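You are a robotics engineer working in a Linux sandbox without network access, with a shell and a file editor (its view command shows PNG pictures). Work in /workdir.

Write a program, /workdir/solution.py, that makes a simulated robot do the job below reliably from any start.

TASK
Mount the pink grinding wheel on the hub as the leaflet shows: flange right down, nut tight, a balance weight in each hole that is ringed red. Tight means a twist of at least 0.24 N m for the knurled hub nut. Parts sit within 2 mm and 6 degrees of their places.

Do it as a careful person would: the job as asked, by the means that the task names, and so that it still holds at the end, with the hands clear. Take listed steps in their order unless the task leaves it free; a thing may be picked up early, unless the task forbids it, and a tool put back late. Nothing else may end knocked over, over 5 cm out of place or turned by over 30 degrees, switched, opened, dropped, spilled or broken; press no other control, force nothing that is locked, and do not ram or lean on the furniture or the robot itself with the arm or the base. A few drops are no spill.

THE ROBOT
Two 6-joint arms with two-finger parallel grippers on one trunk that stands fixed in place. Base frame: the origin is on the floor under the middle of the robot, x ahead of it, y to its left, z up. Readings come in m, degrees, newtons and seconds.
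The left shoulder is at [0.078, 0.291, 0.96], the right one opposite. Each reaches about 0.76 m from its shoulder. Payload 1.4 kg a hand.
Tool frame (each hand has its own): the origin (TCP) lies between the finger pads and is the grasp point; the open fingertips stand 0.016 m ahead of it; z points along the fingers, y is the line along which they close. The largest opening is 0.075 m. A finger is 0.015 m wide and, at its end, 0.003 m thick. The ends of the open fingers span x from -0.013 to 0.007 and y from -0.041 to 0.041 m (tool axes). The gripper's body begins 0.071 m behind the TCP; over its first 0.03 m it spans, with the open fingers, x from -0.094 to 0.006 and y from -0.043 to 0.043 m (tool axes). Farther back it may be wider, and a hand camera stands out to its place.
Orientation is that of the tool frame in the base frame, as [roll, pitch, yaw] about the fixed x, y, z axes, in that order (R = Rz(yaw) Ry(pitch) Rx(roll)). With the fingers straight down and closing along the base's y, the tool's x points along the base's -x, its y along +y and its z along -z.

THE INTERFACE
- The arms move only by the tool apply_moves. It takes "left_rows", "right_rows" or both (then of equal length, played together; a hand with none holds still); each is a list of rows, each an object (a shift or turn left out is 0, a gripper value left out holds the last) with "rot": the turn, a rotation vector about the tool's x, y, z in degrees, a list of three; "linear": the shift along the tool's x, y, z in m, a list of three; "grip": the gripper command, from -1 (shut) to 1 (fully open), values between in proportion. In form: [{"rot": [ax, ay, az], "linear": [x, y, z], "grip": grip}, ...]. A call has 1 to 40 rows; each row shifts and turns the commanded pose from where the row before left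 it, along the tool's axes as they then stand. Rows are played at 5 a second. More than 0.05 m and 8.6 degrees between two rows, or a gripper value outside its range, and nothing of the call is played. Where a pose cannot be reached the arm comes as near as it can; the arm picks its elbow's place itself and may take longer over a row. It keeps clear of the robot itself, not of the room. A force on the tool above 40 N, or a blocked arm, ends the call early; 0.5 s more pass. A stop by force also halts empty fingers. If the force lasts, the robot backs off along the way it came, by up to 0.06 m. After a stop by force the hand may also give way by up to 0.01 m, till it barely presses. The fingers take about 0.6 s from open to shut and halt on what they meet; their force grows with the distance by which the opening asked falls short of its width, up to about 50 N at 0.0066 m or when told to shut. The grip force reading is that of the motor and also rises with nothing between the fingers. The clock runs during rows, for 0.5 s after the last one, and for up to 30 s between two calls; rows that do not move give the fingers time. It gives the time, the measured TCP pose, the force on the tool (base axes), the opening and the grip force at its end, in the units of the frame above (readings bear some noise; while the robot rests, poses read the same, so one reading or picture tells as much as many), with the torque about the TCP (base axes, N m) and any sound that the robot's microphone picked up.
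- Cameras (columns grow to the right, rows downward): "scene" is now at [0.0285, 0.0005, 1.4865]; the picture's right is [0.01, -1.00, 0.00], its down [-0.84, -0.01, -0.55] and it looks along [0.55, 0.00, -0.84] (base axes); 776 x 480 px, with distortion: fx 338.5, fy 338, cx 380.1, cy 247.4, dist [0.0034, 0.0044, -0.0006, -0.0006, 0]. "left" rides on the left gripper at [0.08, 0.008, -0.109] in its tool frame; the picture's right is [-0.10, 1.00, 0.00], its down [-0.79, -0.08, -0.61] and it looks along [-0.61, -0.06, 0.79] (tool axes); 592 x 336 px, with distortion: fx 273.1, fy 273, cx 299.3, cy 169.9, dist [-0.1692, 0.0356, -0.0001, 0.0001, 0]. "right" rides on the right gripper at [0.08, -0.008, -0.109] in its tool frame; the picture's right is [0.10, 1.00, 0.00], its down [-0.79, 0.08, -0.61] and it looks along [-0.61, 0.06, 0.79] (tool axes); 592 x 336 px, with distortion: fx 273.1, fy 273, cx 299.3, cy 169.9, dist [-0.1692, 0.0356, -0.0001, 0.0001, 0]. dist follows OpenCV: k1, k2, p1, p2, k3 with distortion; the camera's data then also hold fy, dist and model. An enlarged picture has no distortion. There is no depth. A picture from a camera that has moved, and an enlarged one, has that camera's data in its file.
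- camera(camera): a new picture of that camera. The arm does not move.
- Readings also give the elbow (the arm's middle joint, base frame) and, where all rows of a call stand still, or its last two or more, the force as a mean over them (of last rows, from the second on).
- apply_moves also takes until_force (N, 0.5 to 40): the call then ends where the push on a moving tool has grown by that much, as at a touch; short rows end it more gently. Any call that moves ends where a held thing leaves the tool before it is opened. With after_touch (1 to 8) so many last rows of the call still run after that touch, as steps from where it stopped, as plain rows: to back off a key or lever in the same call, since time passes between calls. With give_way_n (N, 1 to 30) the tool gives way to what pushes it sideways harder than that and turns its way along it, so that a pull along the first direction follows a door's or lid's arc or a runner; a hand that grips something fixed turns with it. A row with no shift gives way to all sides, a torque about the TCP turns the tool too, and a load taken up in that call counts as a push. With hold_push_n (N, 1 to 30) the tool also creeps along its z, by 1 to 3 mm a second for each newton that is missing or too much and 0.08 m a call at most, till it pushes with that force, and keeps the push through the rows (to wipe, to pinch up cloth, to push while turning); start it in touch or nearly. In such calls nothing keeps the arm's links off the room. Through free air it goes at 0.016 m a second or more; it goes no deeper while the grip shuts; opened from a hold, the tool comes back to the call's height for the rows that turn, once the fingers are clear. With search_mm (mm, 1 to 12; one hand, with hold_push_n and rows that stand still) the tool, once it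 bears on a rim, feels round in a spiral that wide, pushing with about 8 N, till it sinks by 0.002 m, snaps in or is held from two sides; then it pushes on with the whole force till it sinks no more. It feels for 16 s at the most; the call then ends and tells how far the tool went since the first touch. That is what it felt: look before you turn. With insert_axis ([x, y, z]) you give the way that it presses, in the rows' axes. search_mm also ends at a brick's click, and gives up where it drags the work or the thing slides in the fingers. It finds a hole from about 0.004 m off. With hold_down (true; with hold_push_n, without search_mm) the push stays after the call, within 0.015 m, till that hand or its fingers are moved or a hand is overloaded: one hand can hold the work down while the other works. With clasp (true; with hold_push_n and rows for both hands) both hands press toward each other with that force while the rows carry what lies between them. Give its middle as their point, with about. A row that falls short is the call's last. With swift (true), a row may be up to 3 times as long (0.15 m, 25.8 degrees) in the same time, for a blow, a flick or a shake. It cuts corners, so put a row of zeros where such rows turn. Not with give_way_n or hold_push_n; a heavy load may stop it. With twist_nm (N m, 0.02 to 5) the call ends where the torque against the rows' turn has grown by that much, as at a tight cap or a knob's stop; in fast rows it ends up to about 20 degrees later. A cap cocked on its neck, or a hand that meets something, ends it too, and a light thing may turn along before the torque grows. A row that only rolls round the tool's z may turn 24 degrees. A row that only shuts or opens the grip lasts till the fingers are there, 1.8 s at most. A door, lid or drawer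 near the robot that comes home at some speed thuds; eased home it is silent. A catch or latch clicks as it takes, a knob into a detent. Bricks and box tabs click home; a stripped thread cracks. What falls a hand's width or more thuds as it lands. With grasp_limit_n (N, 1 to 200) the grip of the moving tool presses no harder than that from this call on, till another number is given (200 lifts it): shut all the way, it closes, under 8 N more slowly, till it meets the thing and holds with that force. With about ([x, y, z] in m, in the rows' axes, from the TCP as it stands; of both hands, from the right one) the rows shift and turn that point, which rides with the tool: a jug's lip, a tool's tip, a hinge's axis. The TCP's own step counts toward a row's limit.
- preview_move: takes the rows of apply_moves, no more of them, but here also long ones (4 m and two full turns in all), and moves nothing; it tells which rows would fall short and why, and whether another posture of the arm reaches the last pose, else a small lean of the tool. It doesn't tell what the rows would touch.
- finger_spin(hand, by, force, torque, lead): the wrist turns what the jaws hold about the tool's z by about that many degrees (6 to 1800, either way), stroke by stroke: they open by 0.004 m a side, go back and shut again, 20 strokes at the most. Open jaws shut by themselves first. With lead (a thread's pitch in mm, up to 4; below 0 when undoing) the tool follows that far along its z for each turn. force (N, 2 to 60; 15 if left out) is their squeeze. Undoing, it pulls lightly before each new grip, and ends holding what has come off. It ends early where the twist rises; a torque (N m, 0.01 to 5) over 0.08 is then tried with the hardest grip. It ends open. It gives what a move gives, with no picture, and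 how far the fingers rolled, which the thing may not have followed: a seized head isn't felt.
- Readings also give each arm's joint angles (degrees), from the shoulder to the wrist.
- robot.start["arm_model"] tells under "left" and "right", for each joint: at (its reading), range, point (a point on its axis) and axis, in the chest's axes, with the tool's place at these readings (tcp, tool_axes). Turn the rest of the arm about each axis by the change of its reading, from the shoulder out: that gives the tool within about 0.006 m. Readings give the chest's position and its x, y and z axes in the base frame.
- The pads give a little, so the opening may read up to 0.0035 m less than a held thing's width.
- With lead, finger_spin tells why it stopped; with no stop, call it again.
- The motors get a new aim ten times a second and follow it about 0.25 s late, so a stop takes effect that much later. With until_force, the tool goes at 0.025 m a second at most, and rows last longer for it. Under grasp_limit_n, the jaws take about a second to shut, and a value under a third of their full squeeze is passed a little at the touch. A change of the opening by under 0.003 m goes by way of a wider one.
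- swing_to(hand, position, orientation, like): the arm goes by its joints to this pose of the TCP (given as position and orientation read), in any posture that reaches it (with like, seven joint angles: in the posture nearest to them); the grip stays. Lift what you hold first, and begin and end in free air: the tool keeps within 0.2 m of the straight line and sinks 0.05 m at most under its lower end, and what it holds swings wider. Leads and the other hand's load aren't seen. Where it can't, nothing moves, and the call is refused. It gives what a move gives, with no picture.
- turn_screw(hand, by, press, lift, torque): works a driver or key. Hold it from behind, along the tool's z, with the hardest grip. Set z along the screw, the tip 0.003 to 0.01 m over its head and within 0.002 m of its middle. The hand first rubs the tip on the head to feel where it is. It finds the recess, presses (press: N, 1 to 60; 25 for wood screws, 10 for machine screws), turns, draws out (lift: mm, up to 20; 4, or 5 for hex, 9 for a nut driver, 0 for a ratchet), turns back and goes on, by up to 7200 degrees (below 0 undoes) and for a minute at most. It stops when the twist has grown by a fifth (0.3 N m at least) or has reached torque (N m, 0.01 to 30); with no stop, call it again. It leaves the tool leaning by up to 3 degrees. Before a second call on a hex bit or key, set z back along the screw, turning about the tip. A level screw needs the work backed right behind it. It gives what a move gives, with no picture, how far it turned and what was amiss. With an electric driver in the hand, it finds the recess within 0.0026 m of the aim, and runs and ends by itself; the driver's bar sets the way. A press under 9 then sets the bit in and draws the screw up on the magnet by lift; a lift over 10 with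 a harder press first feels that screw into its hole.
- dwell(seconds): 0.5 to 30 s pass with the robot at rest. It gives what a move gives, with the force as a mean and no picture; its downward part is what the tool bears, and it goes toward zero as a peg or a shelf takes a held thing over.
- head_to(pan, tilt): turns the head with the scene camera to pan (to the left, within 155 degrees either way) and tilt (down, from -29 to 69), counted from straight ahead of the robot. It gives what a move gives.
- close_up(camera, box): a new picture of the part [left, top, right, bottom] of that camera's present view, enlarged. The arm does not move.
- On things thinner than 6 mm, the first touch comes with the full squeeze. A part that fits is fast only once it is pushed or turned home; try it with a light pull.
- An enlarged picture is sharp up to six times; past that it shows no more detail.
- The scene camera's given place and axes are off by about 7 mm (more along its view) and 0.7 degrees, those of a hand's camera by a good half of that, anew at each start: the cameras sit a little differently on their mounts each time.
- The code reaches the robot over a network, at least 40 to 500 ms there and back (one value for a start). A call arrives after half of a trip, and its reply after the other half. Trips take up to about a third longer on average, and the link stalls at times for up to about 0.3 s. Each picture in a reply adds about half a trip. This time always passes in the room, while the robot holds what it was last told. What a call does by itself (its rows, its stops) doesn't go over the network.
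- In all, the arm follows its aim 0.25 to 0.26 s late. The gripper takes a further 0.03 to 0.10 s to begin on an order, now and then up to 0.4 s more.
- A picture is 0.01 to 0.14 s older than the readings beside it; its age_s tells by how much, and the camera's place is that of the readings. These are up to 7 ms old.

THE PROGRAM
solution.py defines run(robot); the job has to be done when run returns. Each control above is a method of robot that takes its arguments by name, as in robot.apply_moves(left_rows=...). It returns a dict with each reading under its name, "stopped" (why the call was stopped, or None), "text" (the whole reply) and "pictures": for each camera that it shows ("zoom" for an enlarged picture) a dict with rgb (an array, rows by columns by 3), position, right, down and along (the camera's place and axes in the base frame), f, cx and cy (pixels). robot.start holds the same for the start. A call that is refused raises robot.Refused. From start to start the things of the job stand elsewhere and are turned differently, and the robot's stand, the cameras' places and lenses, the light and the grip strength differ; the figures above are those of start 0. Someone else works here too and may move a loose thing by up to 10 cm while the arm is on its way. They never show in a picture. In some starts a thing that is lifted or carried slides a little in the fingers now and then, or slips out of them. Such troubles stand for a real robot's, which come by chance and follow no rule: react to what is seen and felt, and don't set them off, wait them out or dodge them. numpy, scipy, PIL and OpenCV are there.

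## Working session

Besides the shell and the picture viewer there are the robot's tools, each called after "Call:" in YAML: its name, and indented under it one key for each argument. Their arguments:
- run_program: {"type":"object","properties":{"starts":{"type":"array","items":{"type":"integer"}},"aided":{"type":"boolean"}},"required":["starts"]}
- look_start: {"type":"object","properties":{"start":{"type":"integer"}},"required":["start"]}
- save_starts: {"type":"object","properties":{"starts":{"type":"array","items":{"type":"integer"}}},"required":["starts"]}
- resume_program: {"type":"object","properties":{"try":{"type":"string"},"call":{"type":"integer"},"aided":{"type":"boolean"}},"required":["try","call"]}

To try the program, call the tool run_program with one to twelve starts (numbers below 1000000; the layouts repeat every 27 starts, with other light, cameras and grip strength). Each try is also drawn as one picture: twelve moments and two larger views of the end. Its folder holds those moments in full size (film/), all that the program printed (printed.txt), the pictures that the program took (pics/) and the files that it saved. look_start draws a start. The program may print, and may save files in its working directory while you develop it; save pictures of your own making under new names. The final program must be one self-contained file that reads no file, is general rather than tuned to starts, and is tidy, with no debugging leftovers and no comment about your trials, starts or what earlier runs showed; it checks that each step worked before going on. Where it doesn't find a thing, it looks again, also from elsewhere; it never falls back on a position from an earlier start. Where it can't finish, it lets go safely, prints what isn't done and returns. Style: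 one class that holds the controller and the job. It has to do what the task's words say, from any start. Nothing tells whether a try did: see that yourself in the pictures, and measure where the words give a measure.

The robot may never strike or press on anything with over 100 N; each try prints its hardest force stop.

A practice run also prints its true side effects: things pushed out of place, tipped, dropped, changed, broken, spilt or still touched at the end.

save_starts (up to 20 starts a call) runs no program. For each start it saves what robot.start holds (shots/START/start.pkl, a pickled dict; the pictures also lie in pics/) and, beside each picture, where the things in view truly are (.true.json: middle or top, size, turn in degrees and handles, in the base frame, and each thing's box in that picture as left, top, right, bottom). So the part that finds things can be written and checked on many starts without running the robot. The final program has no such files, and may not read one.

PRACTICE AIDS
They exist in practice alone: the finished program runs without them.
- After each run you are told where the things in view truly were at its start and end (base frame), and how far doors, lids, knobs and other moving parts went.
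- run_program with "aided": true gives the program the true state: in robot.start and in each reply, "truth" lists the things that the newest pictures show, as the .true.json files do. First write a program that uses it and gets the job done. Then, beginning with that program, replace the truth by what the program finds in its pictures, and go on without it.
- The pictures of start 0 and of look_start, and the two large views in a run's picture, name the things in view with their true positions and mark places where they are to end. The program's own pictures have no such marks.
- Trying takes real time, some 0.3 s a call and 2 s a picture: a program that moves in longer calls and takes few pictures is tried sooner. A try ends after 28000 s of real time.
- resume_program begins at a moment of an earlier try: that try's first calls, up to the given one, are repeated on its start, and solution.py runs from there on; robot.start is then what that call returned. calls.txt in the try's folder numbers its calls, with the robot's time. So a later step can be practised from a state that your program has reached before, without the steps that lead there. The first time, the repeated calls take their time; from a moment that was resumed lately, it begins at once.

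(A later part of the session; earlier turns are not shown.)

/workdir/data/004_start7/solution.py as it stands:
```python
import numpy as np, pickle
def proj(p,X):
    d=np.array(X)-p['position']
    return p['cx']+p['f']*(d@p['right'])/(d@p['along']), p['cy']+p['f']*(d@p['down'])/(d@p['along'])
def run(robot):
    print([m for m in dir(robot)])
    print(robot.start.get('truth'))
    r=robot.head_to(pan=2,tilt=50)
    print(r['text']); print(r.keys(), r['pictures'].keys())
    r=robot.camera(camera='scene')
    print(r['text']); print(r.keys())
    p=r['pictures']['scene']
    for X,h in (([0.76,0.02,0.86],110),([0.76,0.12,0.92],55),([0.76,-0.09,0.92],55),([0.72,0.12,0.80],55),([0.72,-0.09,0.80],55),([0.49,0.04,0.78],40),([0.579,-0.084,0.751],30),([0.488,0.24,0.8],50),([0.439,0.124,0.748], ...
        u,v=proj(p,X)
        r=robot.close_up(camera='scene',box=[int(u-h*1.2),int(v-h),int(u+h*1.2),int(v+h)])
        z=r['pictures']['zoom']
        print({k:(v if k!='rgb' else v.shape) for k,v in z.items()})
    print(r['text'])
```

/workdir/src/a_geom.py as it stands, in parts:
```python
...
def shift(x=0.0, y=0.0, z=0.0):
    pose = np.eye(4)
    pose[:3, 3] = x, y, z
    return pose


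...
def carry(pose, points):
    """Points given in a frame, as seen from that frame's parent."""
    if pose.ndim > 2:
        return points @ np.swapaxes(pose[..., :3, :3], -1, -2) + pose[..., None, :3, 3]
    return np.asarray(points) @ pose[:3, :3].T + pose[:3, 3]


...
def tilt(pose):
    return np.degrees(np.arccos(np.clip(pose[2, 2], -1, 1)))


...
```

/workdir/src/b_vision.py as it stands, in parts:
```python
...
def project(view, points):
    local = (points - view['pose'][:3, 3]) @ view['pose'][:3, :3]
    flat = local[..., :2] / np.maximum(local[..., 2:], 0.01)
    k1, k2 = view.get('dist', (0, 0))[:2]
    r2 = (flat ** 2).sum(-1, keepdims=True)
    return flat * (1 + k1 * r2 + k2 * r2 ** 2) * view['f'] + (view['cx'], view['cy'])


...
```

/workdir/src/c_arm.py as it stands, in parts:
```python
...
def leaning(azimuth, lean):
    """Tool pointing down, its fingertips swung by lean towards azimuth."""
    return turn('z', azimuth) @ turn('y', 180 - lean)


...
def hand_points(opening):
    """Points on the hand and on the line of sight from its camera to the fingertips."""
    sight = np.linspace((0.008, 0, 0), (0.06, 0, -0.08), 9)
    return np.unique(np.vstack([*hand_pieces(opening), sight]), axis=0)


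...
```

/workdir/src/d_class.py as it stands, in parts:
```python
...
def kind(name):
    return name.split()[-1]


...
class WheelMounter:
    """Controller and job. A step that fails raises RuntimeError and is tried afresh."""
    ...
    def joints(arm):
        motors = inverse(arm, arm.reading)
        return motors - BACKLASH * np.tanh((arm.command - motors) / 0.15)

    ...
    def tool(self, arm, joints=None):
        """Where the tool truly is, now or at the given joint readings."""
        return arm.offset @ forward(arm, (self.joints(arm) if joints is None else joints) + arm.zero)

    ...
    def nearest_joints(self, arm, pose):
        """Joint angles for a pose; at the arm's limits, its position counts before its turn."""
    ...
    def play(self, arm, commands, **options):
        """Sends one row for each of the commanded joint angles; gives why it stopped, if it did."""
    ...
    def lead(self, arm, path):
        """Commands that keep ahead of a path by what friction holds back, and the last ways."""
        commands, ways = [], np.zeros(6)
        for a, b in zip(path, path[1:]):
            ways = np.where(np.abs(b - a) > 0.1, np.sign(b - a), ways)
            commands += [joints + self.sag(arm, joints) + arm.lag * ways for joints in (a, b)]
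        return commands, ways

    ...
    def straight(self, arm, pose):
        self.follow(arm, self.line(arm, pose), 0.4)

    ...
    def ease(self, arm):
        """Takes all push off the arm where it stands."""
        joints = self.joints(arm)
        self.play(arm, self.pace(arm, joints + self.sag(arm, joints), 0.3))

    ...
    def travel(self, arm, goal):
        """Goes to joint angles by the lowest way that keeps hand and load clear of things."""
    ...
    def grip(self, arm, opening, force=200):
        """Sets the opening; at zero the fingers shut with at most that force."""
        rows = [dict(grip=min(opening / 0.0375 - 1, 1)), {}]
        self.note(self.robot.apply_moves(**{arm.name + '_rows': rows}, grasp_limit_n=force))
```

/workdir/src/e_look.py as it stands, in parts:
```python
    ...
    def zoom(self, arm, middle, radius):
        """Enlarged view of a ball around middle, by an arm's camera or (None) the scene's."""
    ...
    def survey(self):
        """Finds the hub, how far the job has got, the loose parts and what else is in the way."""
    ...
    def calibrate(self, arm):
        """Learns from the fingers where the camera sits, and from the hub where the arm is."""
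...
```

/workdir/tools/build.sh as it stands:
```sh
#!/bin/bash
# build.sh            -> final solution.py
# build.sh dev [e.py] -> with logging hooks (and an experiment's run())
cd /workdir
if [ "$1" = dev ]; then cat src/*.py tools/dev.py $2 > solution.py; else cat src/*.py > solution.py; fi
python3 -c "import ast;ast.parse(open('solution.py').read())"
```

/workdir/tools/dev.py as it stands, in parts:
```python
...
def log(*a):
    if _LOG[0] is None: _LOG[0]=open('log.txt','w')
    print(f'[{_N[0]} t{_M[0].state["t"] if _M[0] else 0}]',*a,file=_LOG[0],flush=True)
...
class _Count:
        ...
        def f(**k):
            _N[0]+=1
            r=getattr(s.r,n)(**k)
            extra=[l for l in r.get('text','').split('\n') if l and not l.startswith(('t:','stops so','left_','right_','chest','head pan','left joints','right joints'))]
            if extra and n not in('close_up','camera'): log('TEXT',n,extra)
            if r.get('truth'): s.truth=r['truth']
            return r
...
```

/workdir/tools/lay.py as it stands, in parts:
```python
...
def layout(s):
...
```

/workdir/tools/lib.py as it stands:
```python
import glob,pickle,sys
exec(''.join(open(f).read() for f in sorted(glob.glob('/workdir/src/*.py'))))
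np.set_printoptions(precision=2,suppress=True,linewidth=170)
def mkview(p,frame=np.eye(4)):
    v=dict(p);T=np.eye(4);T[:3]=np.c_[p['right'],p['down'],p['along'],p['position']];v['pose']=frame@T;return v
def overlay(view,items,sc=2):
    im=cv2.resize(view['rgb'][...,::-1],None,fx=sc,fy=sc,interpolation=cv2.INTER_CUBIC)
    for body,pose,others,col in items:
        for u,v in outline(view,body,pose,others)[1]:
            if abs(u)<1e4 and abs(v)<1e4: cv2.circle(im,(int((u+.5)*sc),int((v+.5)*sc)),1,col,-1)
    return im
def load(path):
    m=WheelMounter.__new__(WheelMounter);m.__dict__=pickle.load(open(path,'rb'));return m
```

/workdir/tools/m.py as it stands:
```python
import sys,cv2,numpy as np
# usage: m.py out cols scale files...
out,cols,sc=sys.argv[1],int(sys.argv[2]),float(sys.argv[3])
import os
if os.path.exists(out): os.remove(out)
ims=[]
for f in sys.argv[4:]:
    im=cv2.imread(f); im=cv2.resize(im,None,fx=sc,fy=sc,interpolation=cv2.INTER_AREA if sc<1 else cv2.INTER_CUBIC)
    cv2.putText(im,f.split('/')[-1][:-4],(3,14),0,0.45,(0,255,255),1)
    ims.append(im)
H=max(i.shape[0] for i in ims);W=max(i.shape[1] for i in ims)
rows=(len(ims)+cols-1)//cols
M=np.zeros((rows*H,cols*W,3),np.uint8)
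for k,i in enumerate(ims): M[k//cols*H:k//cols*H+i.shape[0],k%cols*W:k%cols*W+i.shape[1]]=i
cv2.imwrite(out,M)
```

```bash
cd /workdir; cat tools/plan_test.py tools/lay.py tools/sm.py; ls data/ov data/over
```

```text
exec(open('/workdir/tools/lib.py').read())
sys.path.insert(0,'/workdir/tools');from lay import layout
def make(s):
    L=layout(s);m=WheelMounter(SimpleNamespace(start=pickle.load(open(f'/workdir/shots/{s}/start.pkl','rb'))));m.bench=.74
    at=lambda c:shift(c[0],c[1],.74)
    m.poses={'hub':at(L['hub'])@turn('z',L['block_yaw']-90),'wheel':shift(*L['wheel'])@turn('z',L['wheel_yaw']+90)@turn('y',90),'flange':at(L['flange'])@turn('z',L['flange_yaw']-90),'nut':at(L['nut'])}
    for n,w in zip(PARTS[3:],L['weights']): m.poses[n]=at(w)
    m.clutter=[(x,y,.028,.784) for x,y,_ in carry(m.poses['wheel'],[(0,y,0) for y in(-.05,-.017,.017,.05)])]+[(L['block'][0],L['block'][1]+d,.026,.762) for d in(-.025,0,.025)]
    x0=max(L['hub'][0]+.13,L['flange'][0]+.08,L['wheel'][0]+.1)
    m.clutter+=[(x0+.025+h/3,L['hub'][1]+y,.03,.78+h) for y in np.arange(-.2,.3,.04) for h in(0,.08,.16,.24)]
    m.ringed=[FLANGE_HOLES[3],FLANGE_HOLES[6]]
    return m
if __name__=='__main__':
  for s in range(27):
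    try: m=make(s)
    except KeyError as e: print(s,'missing',e);continue
    out=[]
    for n in PARTS:
        if n not in m.poses: continue
        if n==PARTS[3]: m.pair_weights()
        c,a,G,E=m.plan(n)
        q1,q2=m.joints_for(a,m.poses[n]@G),m.joints_for(a,E@G)
        out.append('%s %s c%-5.3g m%3d/%3d '%(kind(n)[:2],a.name[0],c,margin(q1),margin(q2))+(str(q2[3:].astype(int)) if n=='wheel' else 'l%d'%(180-tilt(G)))+(' STOP%s'%E[:2,3] if E[2,3]<.75 else ''))
        m.poses[n]=m.seat(n)
    print(s,' | '.join(out),flush=True)
import json,pickle,numpy as np
def layout(s):
    th={}
    for c in ('scene','left','right'):
        for t in json.load(open(f'/workdir/shots/{s}/pics/000_{c}.true.json'))['things']: th[(t['name'],tuple(t['centre']))]=t
    o={'weights':[]}
    for (n,c),t in th.items():
        if n=='balance weight': o['weights'].append(np.array(c))
        for k,v in dict(wheel='pink grinding wheel',flange='wheel flange',nut='knurled hub nut',block='small beech block').items():
            if n==v: o[k]=np.array(c);o[k+'_yaw']=t['yaw']
    a=np.radians(o['block_yaw']+90);o['hub']=np.r_[o['block'][:2]+np.array([[np.cos(a),-np.sin(a)],[np.sin(a),np.cos(a)]])@[.058,.21],.74]
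    return o
# sm.py RUN : one compact line per stage for each start of a run
import sys,glob,re
for d in sorted(glob.glob(f'/workdir/runs/{sys.argv[1]}_start*'),key=lambda d:int(d.split('start')[-1])):
    if len(sys.argv)>2 and d.split('start')[-1] not in sys.argv[2:]: continue
    out=[];cur='';tw=[]
    try: L=open(d+'/log.txt').read().split('\n')
    except OSError: continue
    for l in L:
        m=re.match(r'\[(\d+) t([\d.]+)\] +(.*)',l)
        if not m: continue
        n,t,x=m.groups();w=x.split()
        if w[0]=='PLAN':
            i=2 if 'weight' not in x else 3
            out.append(f'\n  #{n} {w[1][:2]} {w[i+1][0]}{w[i+3]} c{w[i]}:')
        elif w[0]=='SCREW': out.append(f'\n  #{n} screw:')
        elif w[0]=='TWIST': tw.append(w[2])
        elif w[0]=='settle' and not tw and int(w[1])>0: out.append('s'+w[1])
        elif w[0] in('dip','work_in','PLACE','SET_DOWN','RELEASE'): out.append({'dip':'d','work_in':'W','PLACE':'|','SET_DOWN':'|DOWN','RELEASE':'R'}[w[0]])
        elif w[0]=='INSPECT':
            if tw: out.append(f'{len(tw)}x ..'+' '.join(tw[-5:]));tw=[]
            i=w.index('q');out.append(f'<{w[1][:2]} {w[i+1][1:]} {w[i+3]} {w[i+5]}>')
        elif w[0]=='PROBLEM': out.append(f'\n  #{n} !! {x[8:]}')
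        elif w[0]=='TEXT' and 'torque grew' not in x: out.append(f'(#{n} {x[18:90]})')
    print('==',d.split('/')[-1],' '.join(out))
data/ov:
0.png
1.png
10.png
11.png
12.png
13.png
14.png
15.png
16.png
17.png
18.png
19.png
2.png
20.png
21.png
23.png
24.png
26.png
3.png
4.png
5.png
6.png
7.png
8.png
9.png

data/over:
1.pkl
12.pkl
2.pkl
20.pkl
21.pkl
23.pkl
3.pkl
4.pkl
5.pkl
6.pkl
8.pkl
9.pkl
```

```bash
cd /workdir; time python3 tools/plan_test.py; python3 - <<'E'
import sys;sys.path.insert(0,'tools')
from lay import *
for s in range(27):
    L=layout(s);f=L.get('flange')
    print(s,'hub',L['hub'][:2].round(3),'flange',None if f is None else f[:2].round(3),L.get('flange_yaw'), 'rL %.3f rR %.3f'%(np.hypot(f[0]-.06,f[1]-.3),np.hypot(f[0]-.06,f[1]+.3)) if f is not None else '', 'wheel',L['wheel'][:2].round(2) if 'wheel' in L else None)
E
```

```text
0 wh l c3.16  m 28/ 15 [-72 -71  81] | fl r c13.2  m 23/ 43 l30 STOP[ 0.56 -0.09] | nu l c2.14  m 66/ 50 l25 | we l c1.9   m 66/ 37 l25 | we r c9.14  m 56/ 61 l45
1 wh l c2.93  m 24/ 11 [-76 -65  83] | fl r c15.8  m 23/ 15 l40 STOP[0.61 0.  ] | nu l c2.01  m 65/ 39 l20 | we l c10.3  m 66/ 29 l30 | we l c2.2   m 58/ 25 l25
2 wh l c2.95  m 25/ 10 [-77 -64  83] | fl r c45.1  m  3/ 29 l50 STOP[ 0.6  -0.05] | nu l c2.05  m 60/ 32 l20 | we l c2.61  m 26/ 30 l30 | we r c8.99  m 65/ 28 l45
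3 wh l c5.24  m 42/  6 [-81 -76  77] | fl l c0.769 m 38/ 55 l20 | nu l c2.05  m 25/ 53 l20 | we l c4.14  m 22/ 20 l0 | we l c2.4   m 30/ 46 l30
4 wh l c2.23  m 31/ 13 [-74  69 -81] | fl r c1.94  m 39/ 33 l30 | nu l c2.01  m 65/ 40 l20 | we r c8.96  m 39/ 61 l45 | we l c1.91  m 29/ 37 l25
5 wh l c5.87  m  5/ 11 [-76  70 -81] | fl r c1.64  m 35/ 27 l25 | nu r c2.28  m 72/ 39 l30 | we l c1.9   m 65/ 37 l25 | we r c9     m 24/ 61 l45
6 wh l c3.16  m 17/ 12 [-75 -70  81] | fl r c1.58  m 30/ 39 l30 | nu l c2.01  m 64/ 41 l20 | we l c1.92  m 50/ 37 l25 | we r c9.02  m 55/ 61 l45
7 wh l c2.46  m 26/ 12 [-75 -68  82] | fl r c1.76  m 39/ 34 l30 | nu l c2.08  m 61/ 50 l25 | we l c1.92  m 34/ 37 l25 | we r c10.3  m 23/ 61 l45
8 wh l c3.43  m 18/ 16 [-71 -69  82] | fl r c15    m 29/ 18 l35 STOP[ 0.58 -0.13] | nu r c2.07  m 71/ 43 l25 | we l c1.85  m 36/ 35 l25 | we r c8.23  m 56/ 28 l40
9 wh l c3.02  m 17/ 12 [-75 -70  81] | fl r c11.5  m 24/ 63 l20 STOP[ 0.36 -0.02] | nu l c2.02  m 36/ 41 l20 | we l c1.9   m 56/ 37 l25 | we r c9.08  m 21/ 61 l45
10 wh l c2.86  m 29/ 19 [-68 -61  84] | fl r c5.32  m 15/ 30 l15 | nu r c2.01  m 57/ 41 l20 | we l c2.57  m 26/ 47 l35 | we r c8.34  m 52/ 28 l40
11 wh l c5.14  m 24/  6 [-81  77 -76] | fl l c1.66  m 23/ 32 l20 | nu l c2.01  m 71/ 53 l20 | we l c3.03  m 37/ 20 l0 | we l c2.01  m 70/ 43 l25
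12 wh l c11.2  m  2/ 12 [-75 -72  80] | fl r c1.99  m 53/ 34 l30 | nu l c2.01  m 71/ 41 l20 | we l c1.9   m 72/ 37 l25 | we r c9.29  m 34/ 61 l45
13 wh l c5.25  m 44/  6 [-81 -76  77] | fl l c1.3   m 21/ 56 l25 | nu l c2.01  m 45/ 53 l20 | we l c3.03  m 43/ 20 l0 | we l c2.01  m 69/ 43 l25
14 wh l c2.34  m 32/ 16 [-71  68 -82] | fl r c1.8   m 20/ 48 l30 | nu r c2.06  m 63/ 42 l25 | we l c1.85  m 59/ 35 l25 | we r c8.3   m 20/ 28 l40
15 wh l c6.42  m 47/  7 [-80 -76  77] | fl l c1.98  m 27/ 42 l20 | nu l c2.17  m 47/ 61 l25 | we l c3.03  m 42/ 20 l0 | we l c2.03  m 45/ 43 l25
16 wh l c2.29  m 31/ 12 [-75 -68  82] | fl r c1.69  m 31/ 27 l25 | nu l c2.04  m 67/ 41 l20 | we l c1.9   m 49/ 37 l25 | we r c9.17  m 30/ 61 l45
17 wh l c9.33  m  8/  8 [-79  74 -78] | fl l c15.2  m 18/ 39 l40 STOP[0.37 0.06] | nu l c2.03  m 27/ 48 l20 | we l c4.93  m 48/ 25 l10 | we l c2.09  m 67/ 36 l25
18 wh l c2.68  m 25/ 13 [-74 -68  82] | fl r c1.16  m 27/ 27 l25 | nu l c2.04  m 64/ 41 l20 | we l c1.91  m 50/ 37 l25 | we r c9.02  m 22/ 61 l45
19 wh l c6.77  m 18/  6 [-81 -76  77] | fl l c1.39  m 20/ 40 l20 | nu l c2.01  m 30/ 53 l20 | we l c3.03  m 31/ 20 l0 | we l c2.17  m 47/ 43 l25
20 wh l c2.36  m 30/ 14 [-73 -71  81] | fl r c11    m 34/ 63 l15 STOP[ 0.36 -0.07] | nu l c2.01  m 66/ 41 l20 | we l c1.94  m 47/ 37 l25 | we r c9.22  m 19/ 61 l45
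21 wh l c3.04  m 27/  8 [-79 -72  80] | fl l c13.7  m 24/ 36 l40 STOP[ 0.42 -0.17] | nu l c2.01  m 64/ 47 l20 | we r c808   m -8/ 23 l85 | we l c13.8  m 20/ 41 l50
22 wh l c4.23  m 21/  8 [-79 -75  78] | fl l c1.07  m 23/ 59 l25 | nu l c2.01  m 46/ 48 l20 | we l c2.04  m 73/ 36 l25 | we l c4.94  m 40/ 25 l10
23 wh l c8.08  m 34/  5 [-82 -76  77] | fl l c2.46  m 27/ 26 l30 | nu l c2.02  m 26/ 53 l20 | we l c3.01  m 39/ 20 l0 | we l c2.01  m 39/ 43 l25
24 wh l c2.29  m 25/ 15 [-72 -67  82] | fl r c12.4  m 22/ 53 l30 STOP[0.39 0.08] | nu l c2.05  m 57/ 32 l20 | we l c2.15  m 56/ 26 l25 | we r c8.99  m 30/ 28 l45
25 wh l c4.58  m 16/ 12 [-75 -70  81] | fl r c1.54  m 28/ 41 l30 | nu l c2.03  m 44/ 41 l20 | we l c1.9   m 52/ 37 l25 | we r c9.2   m 52/ 61 l45
26 wh l c2.63  m 32/ 17 [-70  68 -82] | fl r c8.91  m 20/ 26 l50 | nu l c2.05  m 68/ 32 l20 | we r c8.99  m 53/ 28 l45 | we l c2.15  m 51/ 26 l25
0 hub [0.5  0.05] flange [ 0.591 -0.06 ] 71.0 rL 0.642 rR 0.583 wheel [0.45 0.21]
1 hub [0.55 0.15] flange [ 0.65  -0.071] 147.0 rL 0.697 rR 0.633 wheel [0.53 0.33]
2 hub [0.55 0.1 ] flange [0.678 0.025] -43.0 rL 0.676 rR 0.698 wheel [0.46 0.22]
3 hub [0.45 0.15] flange [ 0.492 -0.018] -120.0 rL 0.536 rR 0.516 wheel [0.44 0.37]
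4 hub [0.5  0.05] flange [ 0.55  -0.066] -21.0 rL 0.612 rR 0.543 wheel [0.41 0.16]
5 hub [0.5  0.05] flange [ 0.539 -0.114] -28.0 rL 0.633 rR 0.514 wheel [0.61 0.16]
6 hub [0.5  0.05] flange [ 0.597 -0.054] -71.0 rL 0.643 rR 0.591 wheel [0.54 0.26]
7 hub [0.5  0.05] flange [ 0.579 -0.084] -170.0 rL 0.646 rR 0.562 wheel [0.49 0.24]
8 hub [0.5 0. ] flange [ 0.615 -0.057] 117.0 rL 0.660 rR 0.606 wheel [0.51 0.19]
9 hub [0.5  0.05] flange [ 0.596 -0.147] 77.0 rL 0.698 rR 0.557 wheel [0.53 0.24]
10 hub [ 0.5  -0.05] flange [ 0.56  -0.177] 122.0 rL 0.691 rR 0.515 wheel [0.55 0.11]
11 hub [0.45 0.15] flange [0.559 0.076] -132.0 rL 0.547 rR 0.625 wheel [0.54 0.36]
12 hub [0.5  0.05] flange [ 0.542 -0.151] 163.0 rL 0.660 rR 0.505 wheel [0.56 0.2 ]
13 hub [0.45 0.15] flange [ 0.554 -0.006] -45.0 rL 0.581 rR 0.575 wheel [0.42 0.33]
14 hub [0.5 0. ] flange [ 0.627 -0.083] -137.0 rL 0.684 rR 0.607 wheel [0.38 0.17]
15 hub [0.45 0.15] flange [0.575 0.124] -65.0 rL 0.544 rR 0.667 wheel [0.39 0.36]
16 hub [0.5  0.05] flange [ 0.56  -0.164] -30.0 rL 0.682 rR 0.518 wheel [0.41 0.23]
17 hub [0.5  0.15] flange [0.611 0.071] 52.0 rL 0.597 rR 0.664 wheel [0.57 0.29]
18 hub [0.5  0.05] flange [ 0.61  -0.131] -90.0 rL 0.699 rR 0.575 wheel [0.52 0.22]
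19 hub [0.45 0.15] flange [0.539 0.006] -152.0 rL 0.562 rR 0.568 wheel [0.52 0.28]
20 hub [0.5  0.05] flange [ 0.537 -0.095] 130.0 rL 0.619 rR 0.519 wheel [0.4  0.19]
21 hub [0.512 0.17 ] flange [0.63  0.003] 175.0 rL 0.643 rR 0.646 wheel [0.46 0.32]
22 hub [0.5  0.15] flange [0.561 0.007] -85.0 rL 0.580 rR 0.588 wheel [0.53 0.37]
23 hub [0.45 0.15] flange [0.574 0.03 ] 23.0 rL 0.581 rR 0.611 wheel [0.42 0.34]
24 hub [0.55 0.1 ] flange [ 0.61  -0.052] 64.0 rL 0.653 rR 0.603 wheel [0.48 0.25]
25 hub [0.5  0.05] flange [ 0.601 -0.052] -85.0 rL 0.645 rR 0.595 wheel [0.52 0.19]
26 hub [0.55 0.1 ] flange [ 0.606 -0.024] -9.0 rL 0.635 rR 0.612 wheel [0.41 0.23]
real	1m21.765s
user	1m21.450s
sys	0m0.287s
```

```bash
cd /workdir; python3 tools/m.py /tmp/ov.png 3 0.7 data/ov/2.png data/ov/8.png data/ov/24.png data/ov/26.png data/ov/1.png data/ov/17.png
```

```text
(no output)
```

View /tmp/ov.png

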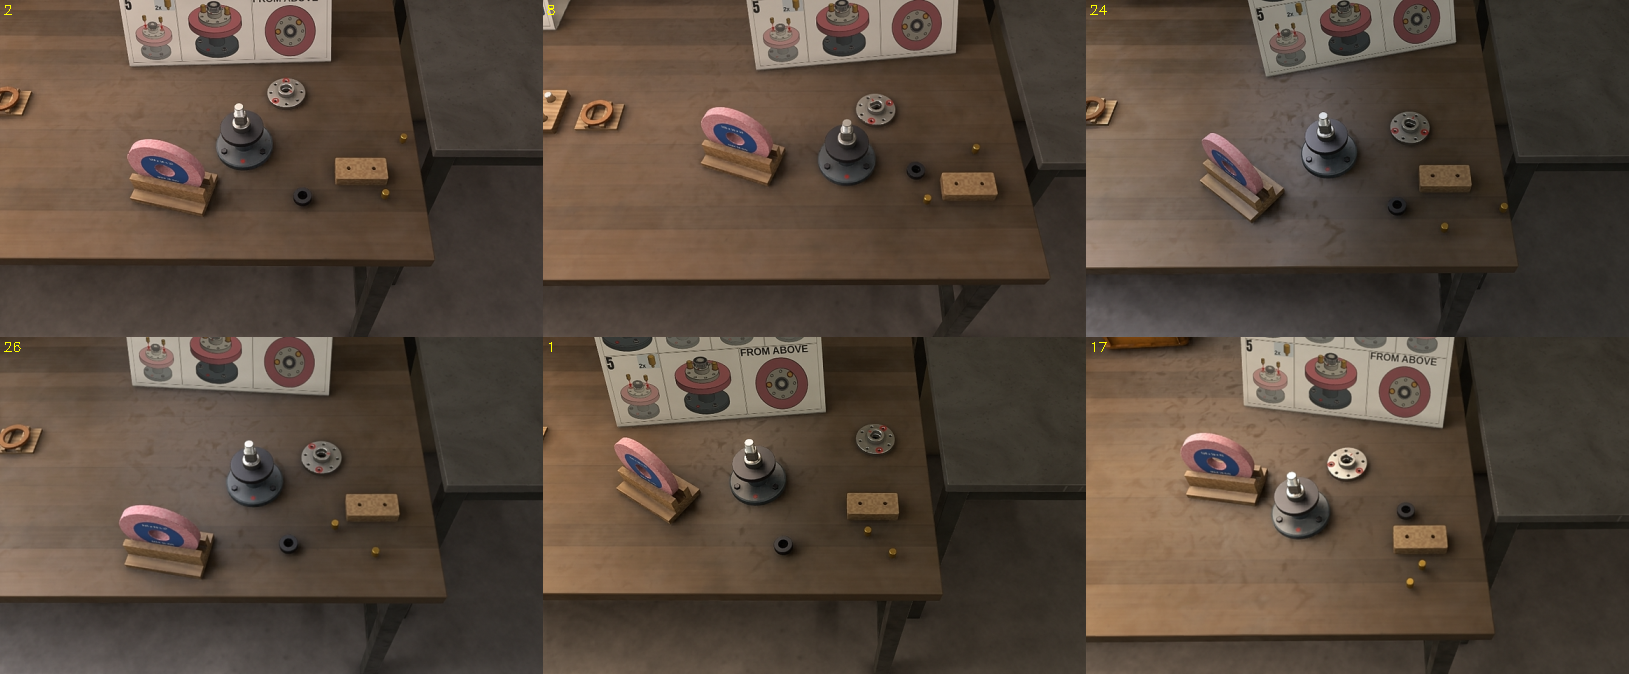

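```bash
cd /workdir; cat > /tmp/e.py <<'E'

def run(robot):
    m=WheelMounter(robot);m.survey();arm=m.arms[0];m.calibrate(arm);m.calibrate(m.arms[1])
    m.grip(arm,0.033)
    for lean in (45,55,60,66,75,90):
        r=0.47+0.2*np.sin(np.radians(lean))-0.04
        pose=shift(arm.base[0]+r*np.cos(0.12),arm.base[1]+r*np.sin(0.12),m.bench)@leaning(7,lean)
        low=carry(pose,hand_points(0.033))[:,2].min()-m.bench
        pose=shift(z=-low+0.02)@pose
        m.travel(arm,m.nearest_joints(arm,shift(z=0.04)@pose));m.straight(arm,pose)
        cmd=arm.command.copy();cmd[1]+=arm.lag[1]
        for i in range(22):
            cmd[1]+=0.4
            if m.play(arm,[cmd,cmd]): log('STOP');break
            T=m.tool(arm);lead=(arm.command-m.joints(arm)-arm.bias)
            log('TOUCH',lean,'lean %.1f'%(180-tilt(T)),'tcp h %.1f'%((T[2,3]-m.bench)*1000),'model low %.1f'%((carry(T,hand_points(0.033))[:,2].min()-m.bench)*1000),'lead',lead[1:4],'F',m.state['left_wrist_force'])
            if lead[1]>3.2: break
        v=m.zoom(None,carry(m.tool(arm),(0,0,-0.06)),0.12);cv2.imwrite(f'touch{lean}.png',v['rgb'][...,::-1])
        m.ease(arm);m.straight(arm,shift(z=0.05)@pose)
    # side view of the hand for the scene camera
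    for k,q in enumerate(([-20,10,95,20,0,90],[-20,10,95,20,0,-90])):
        m.travel(arm,np.array(q,float))
        v=m.zoom(None,carry(m.tool(arm),(0,0,-0.07)),0.11)
        im=cv2.resize(v['rgb'][...,::-1],None,fx=1.5,fy=1.5)
        for u,w in project(v,carry(m.tool(arm),hand_points(0.033))): cv2.circle(im,(int(u*1.5),int(w*1.5)),2,(0,255,0),-1)
        cv2.imwrite(f'side{k}.png',im)
E
tools/build.sh dev /tmp/e.py
```

```text
(no output)
```

Call:
run_program:
  starts: [10]
  aided: true

```text
start 10: the program ran to its end; ended at 212 s after 137 calls; force stops 0; side effects: none; picture: runs/040_start10/film.png
truly, at the start (base frame, m): pink grinding wheel middle [0.549, 0.112, 0.814], turned -50.0 degrees; wheel flange middle [0.56, -0.177, 0.751], turned 122.0 degrees; balance weight middle [0.451, -0.181, 0.751], turned -179.0 degrees; balance weight middle [0.504, -0.302, 0.751], turned -17.0 degrees; knurled hub nut middle [0.352, -0.051, 0.748], turned 42.0 degrees; small beech block middle [0.442, -0.26, 0.751], turned -90.0 degrees; wheel cradle middle [0.549, 0.112, 0.762], turned -50.0 degrees
truly, at the end (base frame, m): pink grinding wheel middle [0.549, 0.112, 0.814], turned -50.0 degrees; wheel flange middle [0.56, -0.177, 0.751], turned 122.0 degrees; balance weight middle [0.451, -0.181, 0.751], turned -179.0 degrees; balance weight middle [0.504, -0.302, 0.751], turned -17.0 degrees; knurled hub nut middle [0.352, -0.051, 0.748], turned 42.0 degrees; wheel cradle middle [0.549, 0.112, 0.762], turned -50.0 degrees; leaflet middle [0.829, -0.114, 0.873], turned -73.0 degrees
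```

```bash
cd /workdir; grep -h "TOUCH\|STOP" runs/040_start10/log.txt | cut -d']' -f2- | awk '{print $2,$4,$7,$10,$12,$13}' | awk '{if($1!=p){printf "\n%s: ",$1;p=$1}; printf "(%s %s %s %s) ",$2,$3,$4,$5$6}'; python3 tools/m.py /tmp/a.png 2 0.9 runs/040_start10/side0.png runs/040_start10/side1.png
```

```text
45: (44.7 32.9 17.6 [1.48) (44.3 29.1 13.7 [1.49) (43.9 25.0 9.6 [1.43) (43.6 22.0 6.5 [1.46) (43.1 17.2 1.7 [1.38) (43.0 16.0 0.5 [1.66) (42.7 13.7 -1.9 [1.81) (42.7 13.4 -2.2 [2.15) (42.7 13.0 -2.6 [2.5) (42.6 12.6 -3.0 [2.83) (42.6 12.3 -3.3 [3.190.) (42.6 12.0 -3.6 [3.56) 
55: (55.1 43.5 18.3 [2.09) (54.6 38.6 14.6 [2.02) (54.1 33.6 10.7 [1.89) (53.8 30.6 8.5 [2.) (53.4 26.7 5.4 [1.95) (53.0 22.4 2.1 [1.97) (52.6 18.7 -0.7 [1.94) (52.0 12.8 -5.1 [1.74) (52.0 12.6 -5.4 [2.15) (52.0 12.2 -5.8 [2.49) (52.0 11.8 -6.2 [2.86) (52.0 11.6 -6.4 [3.23) 
60: (58.7 48.3 14.7 [1.92) (58.4 45.1 12.2 [1.97) (58.1 41.3 9.2 [1.95) (57.6 36.6 5.6 [1.9) (57.3 33.5 3.2 [1.97) (57.0 30.6 0.9 [2.07) (56.5 25.6 -2.8 [1.97) (56.4 23.8 -4.5 [2.21) (56.0 20.2 -7.1 [2.29) (55.6 16.5 -9.9 [2.3) (55.2 12.3 -13.1 [2.23) (55.2 12.1 -13.3 [2.6) (55.2 11.8 -13.6 [2.96) (55.4 11.4 -14.5 [3.24) 
66: (66.0 67.2 17.1 [1.92) (65.6 63.0 13.8 [1.91) (65.1 57.7 9.7 [1.79) (64.8 54.7 7.3 [1.87) (64.5 51.3 4.6 [1.97) (64.1 47.3 1.5 [1.96) (63.6 42.6 -2.1 [1.92) (63.2 38.1 -5.7 [1.84) (62.9 34.9 -8.2 [1.94) (62.6 31.8 -10.6 [1.970.06) (62.6 31.6 -10.8 [2.350.04) (62.6 31.3 -11.1 [2.710.03) (62.6 31.4 -11.0 [3.19) (62.5 31.1 -11.1 [3.57) 
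75: (75.0 86.8 17.6 [2.24) (74.5 81.4 13.3 [2.15) (73.9 74.3 7.4 [1.8) (73.7 72.3 5.8 [2.01) (73.1 66.0 0.9 [1.8) (73.1 65.7 0.6 [2.15) (72.6 61.0 -3.1 [2.13) (72.3 57.9 -5.6 [2.24) (72.3 57.7 -5.8 [2.6) (72.3 57.4 -6.1 [2.97) (72.3 57.1 -6.3 [3.31) 
90: (89.1 108.1 12.5 [1.64) (88.8 104.5 9.5 [1.73) (88.5 100.9 6.5 [1.78) (88.2 97.6 3.6 [1.83) (88.0 96.1 2.4 [2.1) (88.0 95.9 2.2 [2.49) (88.0 95.7 2.0 [2.85) (88.0 95.2 1.5 [3.15) (88.0 94.9 1.3 [3.51) 
```

View /tmp/a.png

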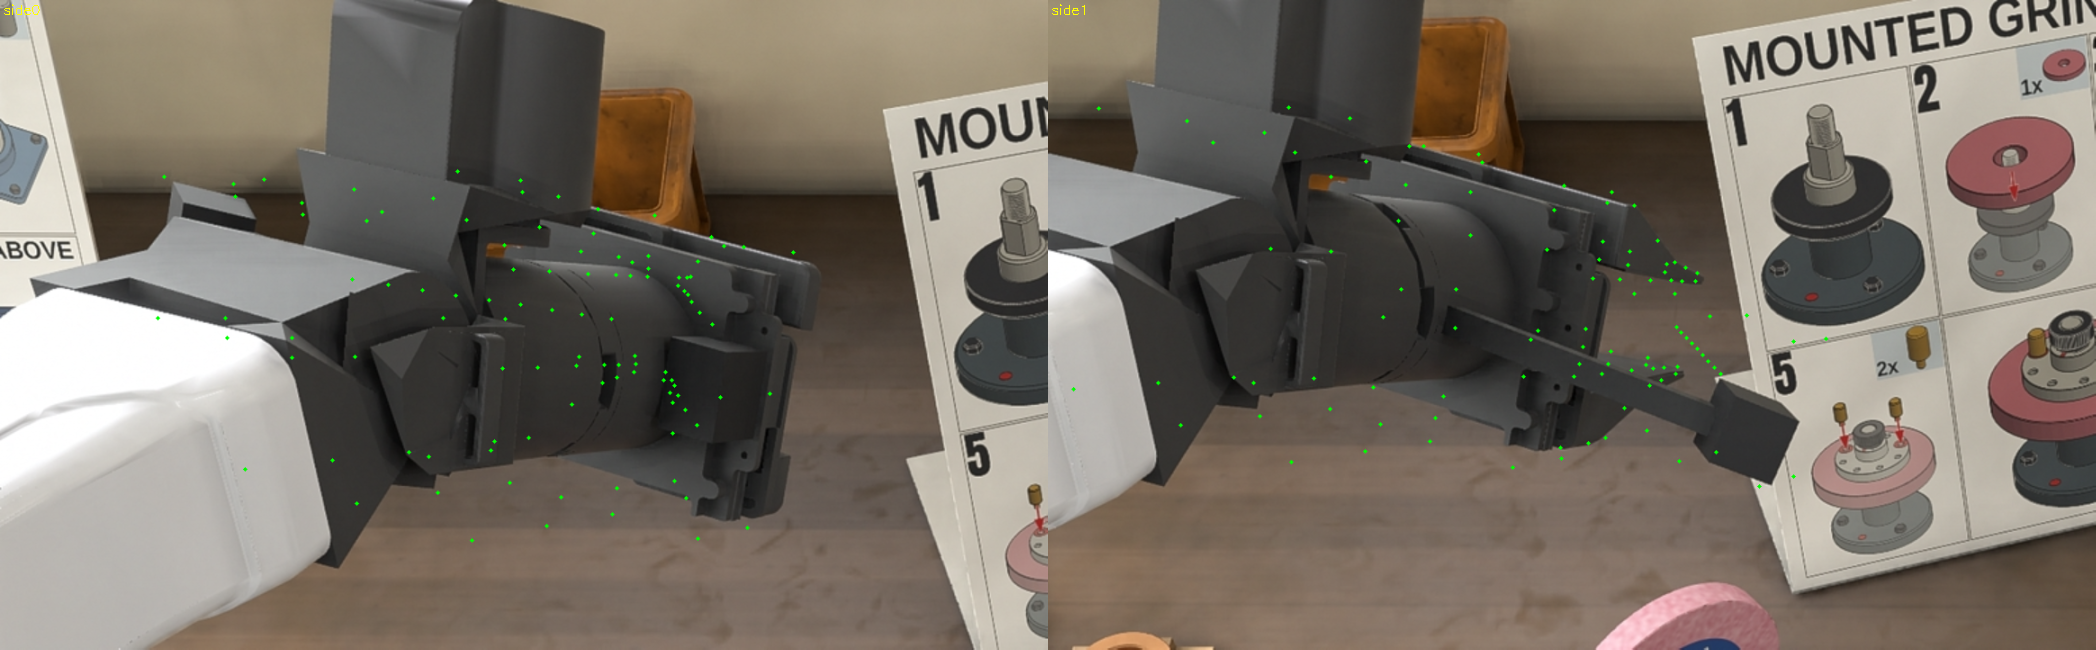

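```bash
cd /workdir; python3 - <<'E'
exec(open('tools/lib.py').read())
import glob
for d in sorted(glob.glob('runs/03[568]_start*')):
    prev=None;out=[]
    for f in sorted(glob.glob(d+'/cp*.pkl')):
        D=pickle.load(open(f,'rb'));P={k:v[:3,3] for k,v in D['poses'].items() if k not in D['mounted']}
        if prev:
            for k in P:
                c=[prev[j] for j in prev if kind(j)==kind(k)]
                if c and min(norm(P[k]-x) for x in c)>0.015 and P[k][2]<0.82:
                    x=min(c,key=lambda x:norm(P[k]-x));out.append(f'{kind(k)} {x[:2]}->{P[k][:2]} (during {last})')
        prev=P;last=f.split('_')[-1][:-4]
    print(d[5:],out)
E
```

```text
035_start16 []
035_start18 []
036_start0 []
036_start1 []
036_start10 []
036_start11 []
036_start13 []
036_start14 []
036_start3 []
036_start5 []
038_start12 []
038_start15 []
038_start17 []
038_start19 []
038_start2 []
038_start21 []
038_start23 []
038_start4 []
038_start6 []
038_start7 []
038_start8 []
038_start9 []
```

```bash
cd /workdir; ls runs/038_start6 | grep -v fit | head -20; for d in runs/03[568]_start*; do echo $d $(grep -h PROBLEM $d/log.txt | cut -d']' -f2- | sort | uniq -c | tr -s ' ' | tr '\n' ';' | cut -c1-200); done; python3 tools/sm.py 038 6 9 17 21
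```

```text
calls.txt
film
film.png
log.txt
pics
printed.txt
solution.py
runs/035_start16
runs/035_start18
runs/036_start0
runs/036_start1
runs/036_start10 1 PROBLEM the left arm was out of reach; 1 PROBLEM the nut is not where it was;
runs/036_start11 1 PROBLEM the left arm was out of reach;
runs/036_start13
runs/036_start14 1 PROBLEM the flange is not where it was;
runs/036_start3 1 PROBLEM the left arm was out of reach; 1 PROBLEM the left arm was stopped in row 9 (left hand): the force on the tool passed its limit at 44 N (the readings are from after the stop); the commanded
runs/036_start5
runs/038_start12
runs/038_start15
runs/038_start17 3 PROBLEM the flange is not where it was;
runs/038_start19
runs/038_start2 1 PROBLEM row 25 steps farther than a row can; nothing moved; 4 PROBLEM the fingers missed the flange; 4 PROBLEM the flange is not where it was;
runs/038_start21
runs/038_start23
runs/038_start4 1 PROBLEM the left arm was stopped in row 15 (left hand): the arm was blocked; the commanded pose is now the measured one; 2 PROBLEM the left arm was stopped in row 16 (left hand): the arm was blocke
runs/038_start6
runs/038_start7
runs/038_start8 3 PROBLEM row 10 steps farther than a row can; nothing moved; 1 PROBLEM row 28 steps farther than a row can; nothing moved; 1 PROBLEM the flange is not where it was; 1 PROBLEM the right arm was stopp
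runs/038_start9 1 PROBLEM the flange is not where it was;
== 038_start6 <wh .21 -0.4 -23.6> 
  #31 wh l90 c4.0: s1 s1 | s11 d s20 d W R <wh .81 -0.1 0.5> 
  #100 fl r40 c2.9: s3 s3 | s14 d s8 d W R <fl .74 -0.1 0.7> 
  #163 nu l20 c5.0: s1 s5 | s26 d R <fl .71 -0.1 0.8> <nu .81 -0.1 9.8> 
  #222 screw: s8 (#272 'stopped in row 3 (left hand): the force on the tool passed its limit at) 22x ..0.18 0.22 0.29 0.42 0.49 <fl .73 0.1 0.5> <nu .79 -0.1 0.8> 
  #382 fi l25 c2.2: s3 s5 | s35 d W R <fl .73 0.1 0.5> <fi .72 0.1 0.9> 
  #454 se r40 c8.8: s3 s7 | s41 d W s23 d W R <fl .72 0.1 0.5> <se .73 0.2 0.7>
== 038_start9 <wh .20 0.0 -25.1> 
  #30 wh l90 c3.1: s1 s1 | s8 d s14 d W R <wh .78 -0.0 0.1> 
  #89 fl r25 c11.7: 
  #95 !! the flange is not where it was <fl .27 -0.1 -8.2> 
  #104 fl r20 c11.4: s3 s7 |DOWN W W R <fl .26 -0.1 -8.1> 
  #140 fl l20 c1.0: s1 s3 | s8 d s59 d W R <fl .73 -0.0 0.6> 
  #245 nu l20 c1.0: s9 s15 | s14 d R <fl .67 -0.0 0.6> <nu .79 0.2 9.5> 
  #311 screw: s8 20x ..0.43 0.21 0.29 0.36 0.58 <fl .69 0.3 0.5> <nu .81 -0.0 0.7> 
  #478 fi l25 c2.1: s9 s5 | s29 d W R <fl .72 0.3 0.5> <fi .65 0.3 0.7> 
  #550 se r45 c8.6: s5 s3 | s47 d W R <fl .71 0.3 0.6> <se .77 0.2 0.6>
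== 038_start17 <wh .27 1.0 -26.1> 
  #31 wh l90 c9.1: s2 | s8 d s5 d W R <wh .82 0.1 0.5> 
  #83 fl r50 c33.8: s3 
  #95 !! the flange is not where it was <fl .25 0.2 -8.2> 
  #106 fl r50 c32.8: s3 
  #118 !! the flange is not where it was <fl .25 0.1 -8.1> 
  #129 fl r50 c31.0: s1 
  #139 !! the flange is not where it was <fl .27 0.0 -8.2> 
  #150 fl r50 c30.0: s9 s9 |DOWN W W R <fl .26 0.2 -8.1> 
  #193 fl l35 c3.4: s1 s3 | s20 d s60 d W R <fl .72 0.0 0.9> 
  #311 nu l20 c1.3: s1 s7 | s38 d W R <fl .71 0.1 1.0> <nu .74 0.0 10.5> 
  #388 screw: s8 15x ..0.44 0.2 0.26 0.41 0.52 <fl .72 0.3 1.0> <nu .75 0.0 1.0> 
  #511 fi l10 c5.1: s1 s5 | s41 d W R <fl .74 0.3 1.0> <fi .78 0.4 0.9> 
  #587 se l25 c2.6: s7 s11 | s17 d R <fl .74 0.3 1.0> <se .63 0.5 -0.1>
== 038_start21 <wh .20 -2.5 -17.8> 
  #31 wh l90 c3.8: s2 | s8 d s11 d W R <wh .86 0.0 0.2> 
  #88 fl r45 c22.8: s5 s7 |DOWN W W R <fl .25 -0.6 -7.7> 
  #127 fl l30 c1.3: s5 s23 | s59 d s60 d W R <fl .81 0.0 0.7> 
  #309 nu l15 c6.3: s1 s7 | s5 d W R <fl .72 0.0 0.7> <nu .81 0.0 9.6> 
  #352 screw: s17 70x ..0.43 0.2 0.31 0.42 0.54 <fl .75 0.2 0.6> <nu .81 0.1 0.7> 
  #562 fi r40 c9.4: s1 s5 | s35 d W R <fl .77 0.2 0.6> <fi .81 0.2 1.0> 
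  #632 se l25 c3.1: s1 s7 | s17 d W R <fl .77 0.2 0.6> <se .77 0.3 0.7>
```

```bash
cd /workdir; for s in 036_start10 036_start14 038_start9 038_start8 038_start2; do echo == $s; awk '/SURVEY/{s=1} /PLAN|CALIBRATE/{s=0} s&&/fit (flange|nut) q 0.[6-9]/{print}' runs/$s/log.txt | sed 's/d \[[^]]*\]//' | awk '{$2="";print}' | cut -c1-80 | head -12; done
```

```text
== 036_start10
[9  fit flange q 0.82 at [ 556.4 -181.6 735.1] tilt 0.3
[10  fit nut q 0.64 at [348.6 -54.7 736.8] tilt 0.5
[104  fit flange q 0.84 at [ 556.5 -181.7 734.9] tilt 0.3
[105  fit nut q 0.68 at [348.1 -54.7 737.6] tilt 0.4
[138  fit flange q 0.72 at [372.4 41.3 731.2] tilt 0.4
[139  fit nut q 0.68 at [348.1 -54.7 737.7] tilt 0.4
[262  fit flange q 0.82 at [500. -54.9 811.8] tilt 0.5
[264  fit nut q 0.68 at [348. -54.7 737.7] tilt 0.4
[274  fit flange q 0.80 at [500.5 -54.9 811.1] tilt 0.3
[276  fit nut q 0.66 at [ 358.8 -143.2 736.5] tilt 0.2
[321  fit flange q 0.76 at [499.8 -54.9 812.2] tilt 0.2
[322  fit nut q 0.71 at [501.1 -54.9 841.4] tilt 0.1
== 036_start14
[10  fit flange q 0.81 at [615.3 -63.8 755.1] tilt 0.1
[11  fit nut q 0.69 at [396.9 -43.9 759.4] tilt 0.1
[87  fit flange q 0.83 at [615.3 -63.8 755.2] tilt 0.1
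[88  fit nut q 0.62 at [397.8 -43.9 757.8] tilt 0.5
[99  fit flange q 0.82 at [ 583.1 -128.2 756.5] tilt 0.1
[100  fit nut q 0.62 at [397.8 -43.9 757.9] tilt 0.5
[192  fit flange q 0.64 at [491.8 17.7 830.7] tilt 0.1
[194  fit nut q 0.66 at [397.4 -43.8 758.3] tilt 0.4
[277  fit flange q 0.61 at [489.4 17.5 833.6] tilt 0.2
[278  fit nut q 0.76 at [491.4 17.7 862.4] tilt 0.1
[286  fit nut q 0.74 at [488.9 17.6 864.7] tilt 0.2
[289  fit nut q 0.70 at [488.9 17.6 864.7] tilt 0.2
== 038_start9
[9  fit flange q 0.83 at [ 589.6 -165.7 745.7] tilt 0.5
[10  fit nut q 0.64 at [450. -85.4 744.8] tilt 0.2
[86  fit flange q 0.80 at [ 589.6 -165.6 745.7] tilt 0.4
[87  fit nut q 0.62 at [449.6 -85.4 745.3] tilt 0.2
[101  fit flange q 0.81 at [ 546.4 -116.8 744.8] tilt 0.5
[102  fit nut q 0.60 at [449.5 -85.3 745.6] tilt 0.1
[137  fit flange q 0.74 at [358. -25.8 744.9] tilt 0.6
[138  fit nut q 0.61 at [449.4 -85.4 745.7] tilt 0.1
[241  fit flange q 0.75 at [505.3 34.8 816.8] tilt 0.8
[243  fit nut q 0.62 at [449.7 -85.4 745.2] tilt 0.1
[308  fit flange q 0.68 at [504.9 34.8 817.2] tilt 0.6
[309  fit nut q 0.79 at [502. 34.9 852. ] tilt 0.4
== 038_start8
[10  fit flange q 0.81 at [635.4 -64.2 743.5] tilt 1.3
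[11  fit nut q 0.68 at [ 493.3 -129.8 743.8] tilt 0.7
[76  fit flange q 0.64 at [636.6 -64.4 742.6] tilt 1.3
[77  fit nut q 0.66 at [ 493.8 -129.9 743.1] tilt 0.7
[92  fit flange q 0.63 at [636.6 -64.4 742.5] tilt 1.3
[93  fit nut q 0.69 at [ 493.6 -129.8 743.6] tilt 0.8
[107  fit flange q 0.62 at [637.1 -64.5 741.9] tilt 1.3
[108  fit nut q 0.67 at [ 493.7 -129.9 743.2] tilt 0.8
[123  fit flange q 0.63 at [637.1 -64.5 741.9] tilt 1.3
[124  fit nut q 0.71 at [ 493.7 -129.9 743.3] tilt 0.9
[140  fit flange q 0.62 at [637.1 -64.5 741.9] tilt 1.3
[141  fit nut q 0.68 at [ 493.7 -129.9 743.2] tilt 0.8
== 038_start2
[10  fit flange q 0.85 at [679.6 25.3 739. ] tilt 0.1
[11  fit nut q 0.73 at [439.9 -6.2 743.3] tilt 0.2
[80  fit flange q 0.86 at [679.5 25.3 739.1] tilt 0.1
[81  fit nut q 0.73 at [442.1 -6.3 738.2] tilt 1.4
[148  fit flange q 0.77 at [664.8 25.4 737.9] tilt 0.2
[149  fit nut q 0.76 at [441.9 -6.3 738.6] tilt 1.3
[219  fit flange q 0.76 at [664.8 25.4 738. ] tilt 0.2
[221  fit nut q 0.71 at [441.7 -6.3 739.1] tilt 1.0
[233  fit flange q 0.77 at [664.7 25.4 738. ] tilt 0.2
[234  fit nut q 0.75 at [442. -6.3 738.4] tilt 1.3
[322  fit flange q 0.76 at [664.8 25.4 737.9] tilt 0.2
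[323  fit nut q 0.74 at [442.3 -6.3 737.9] tilt 1.3
```

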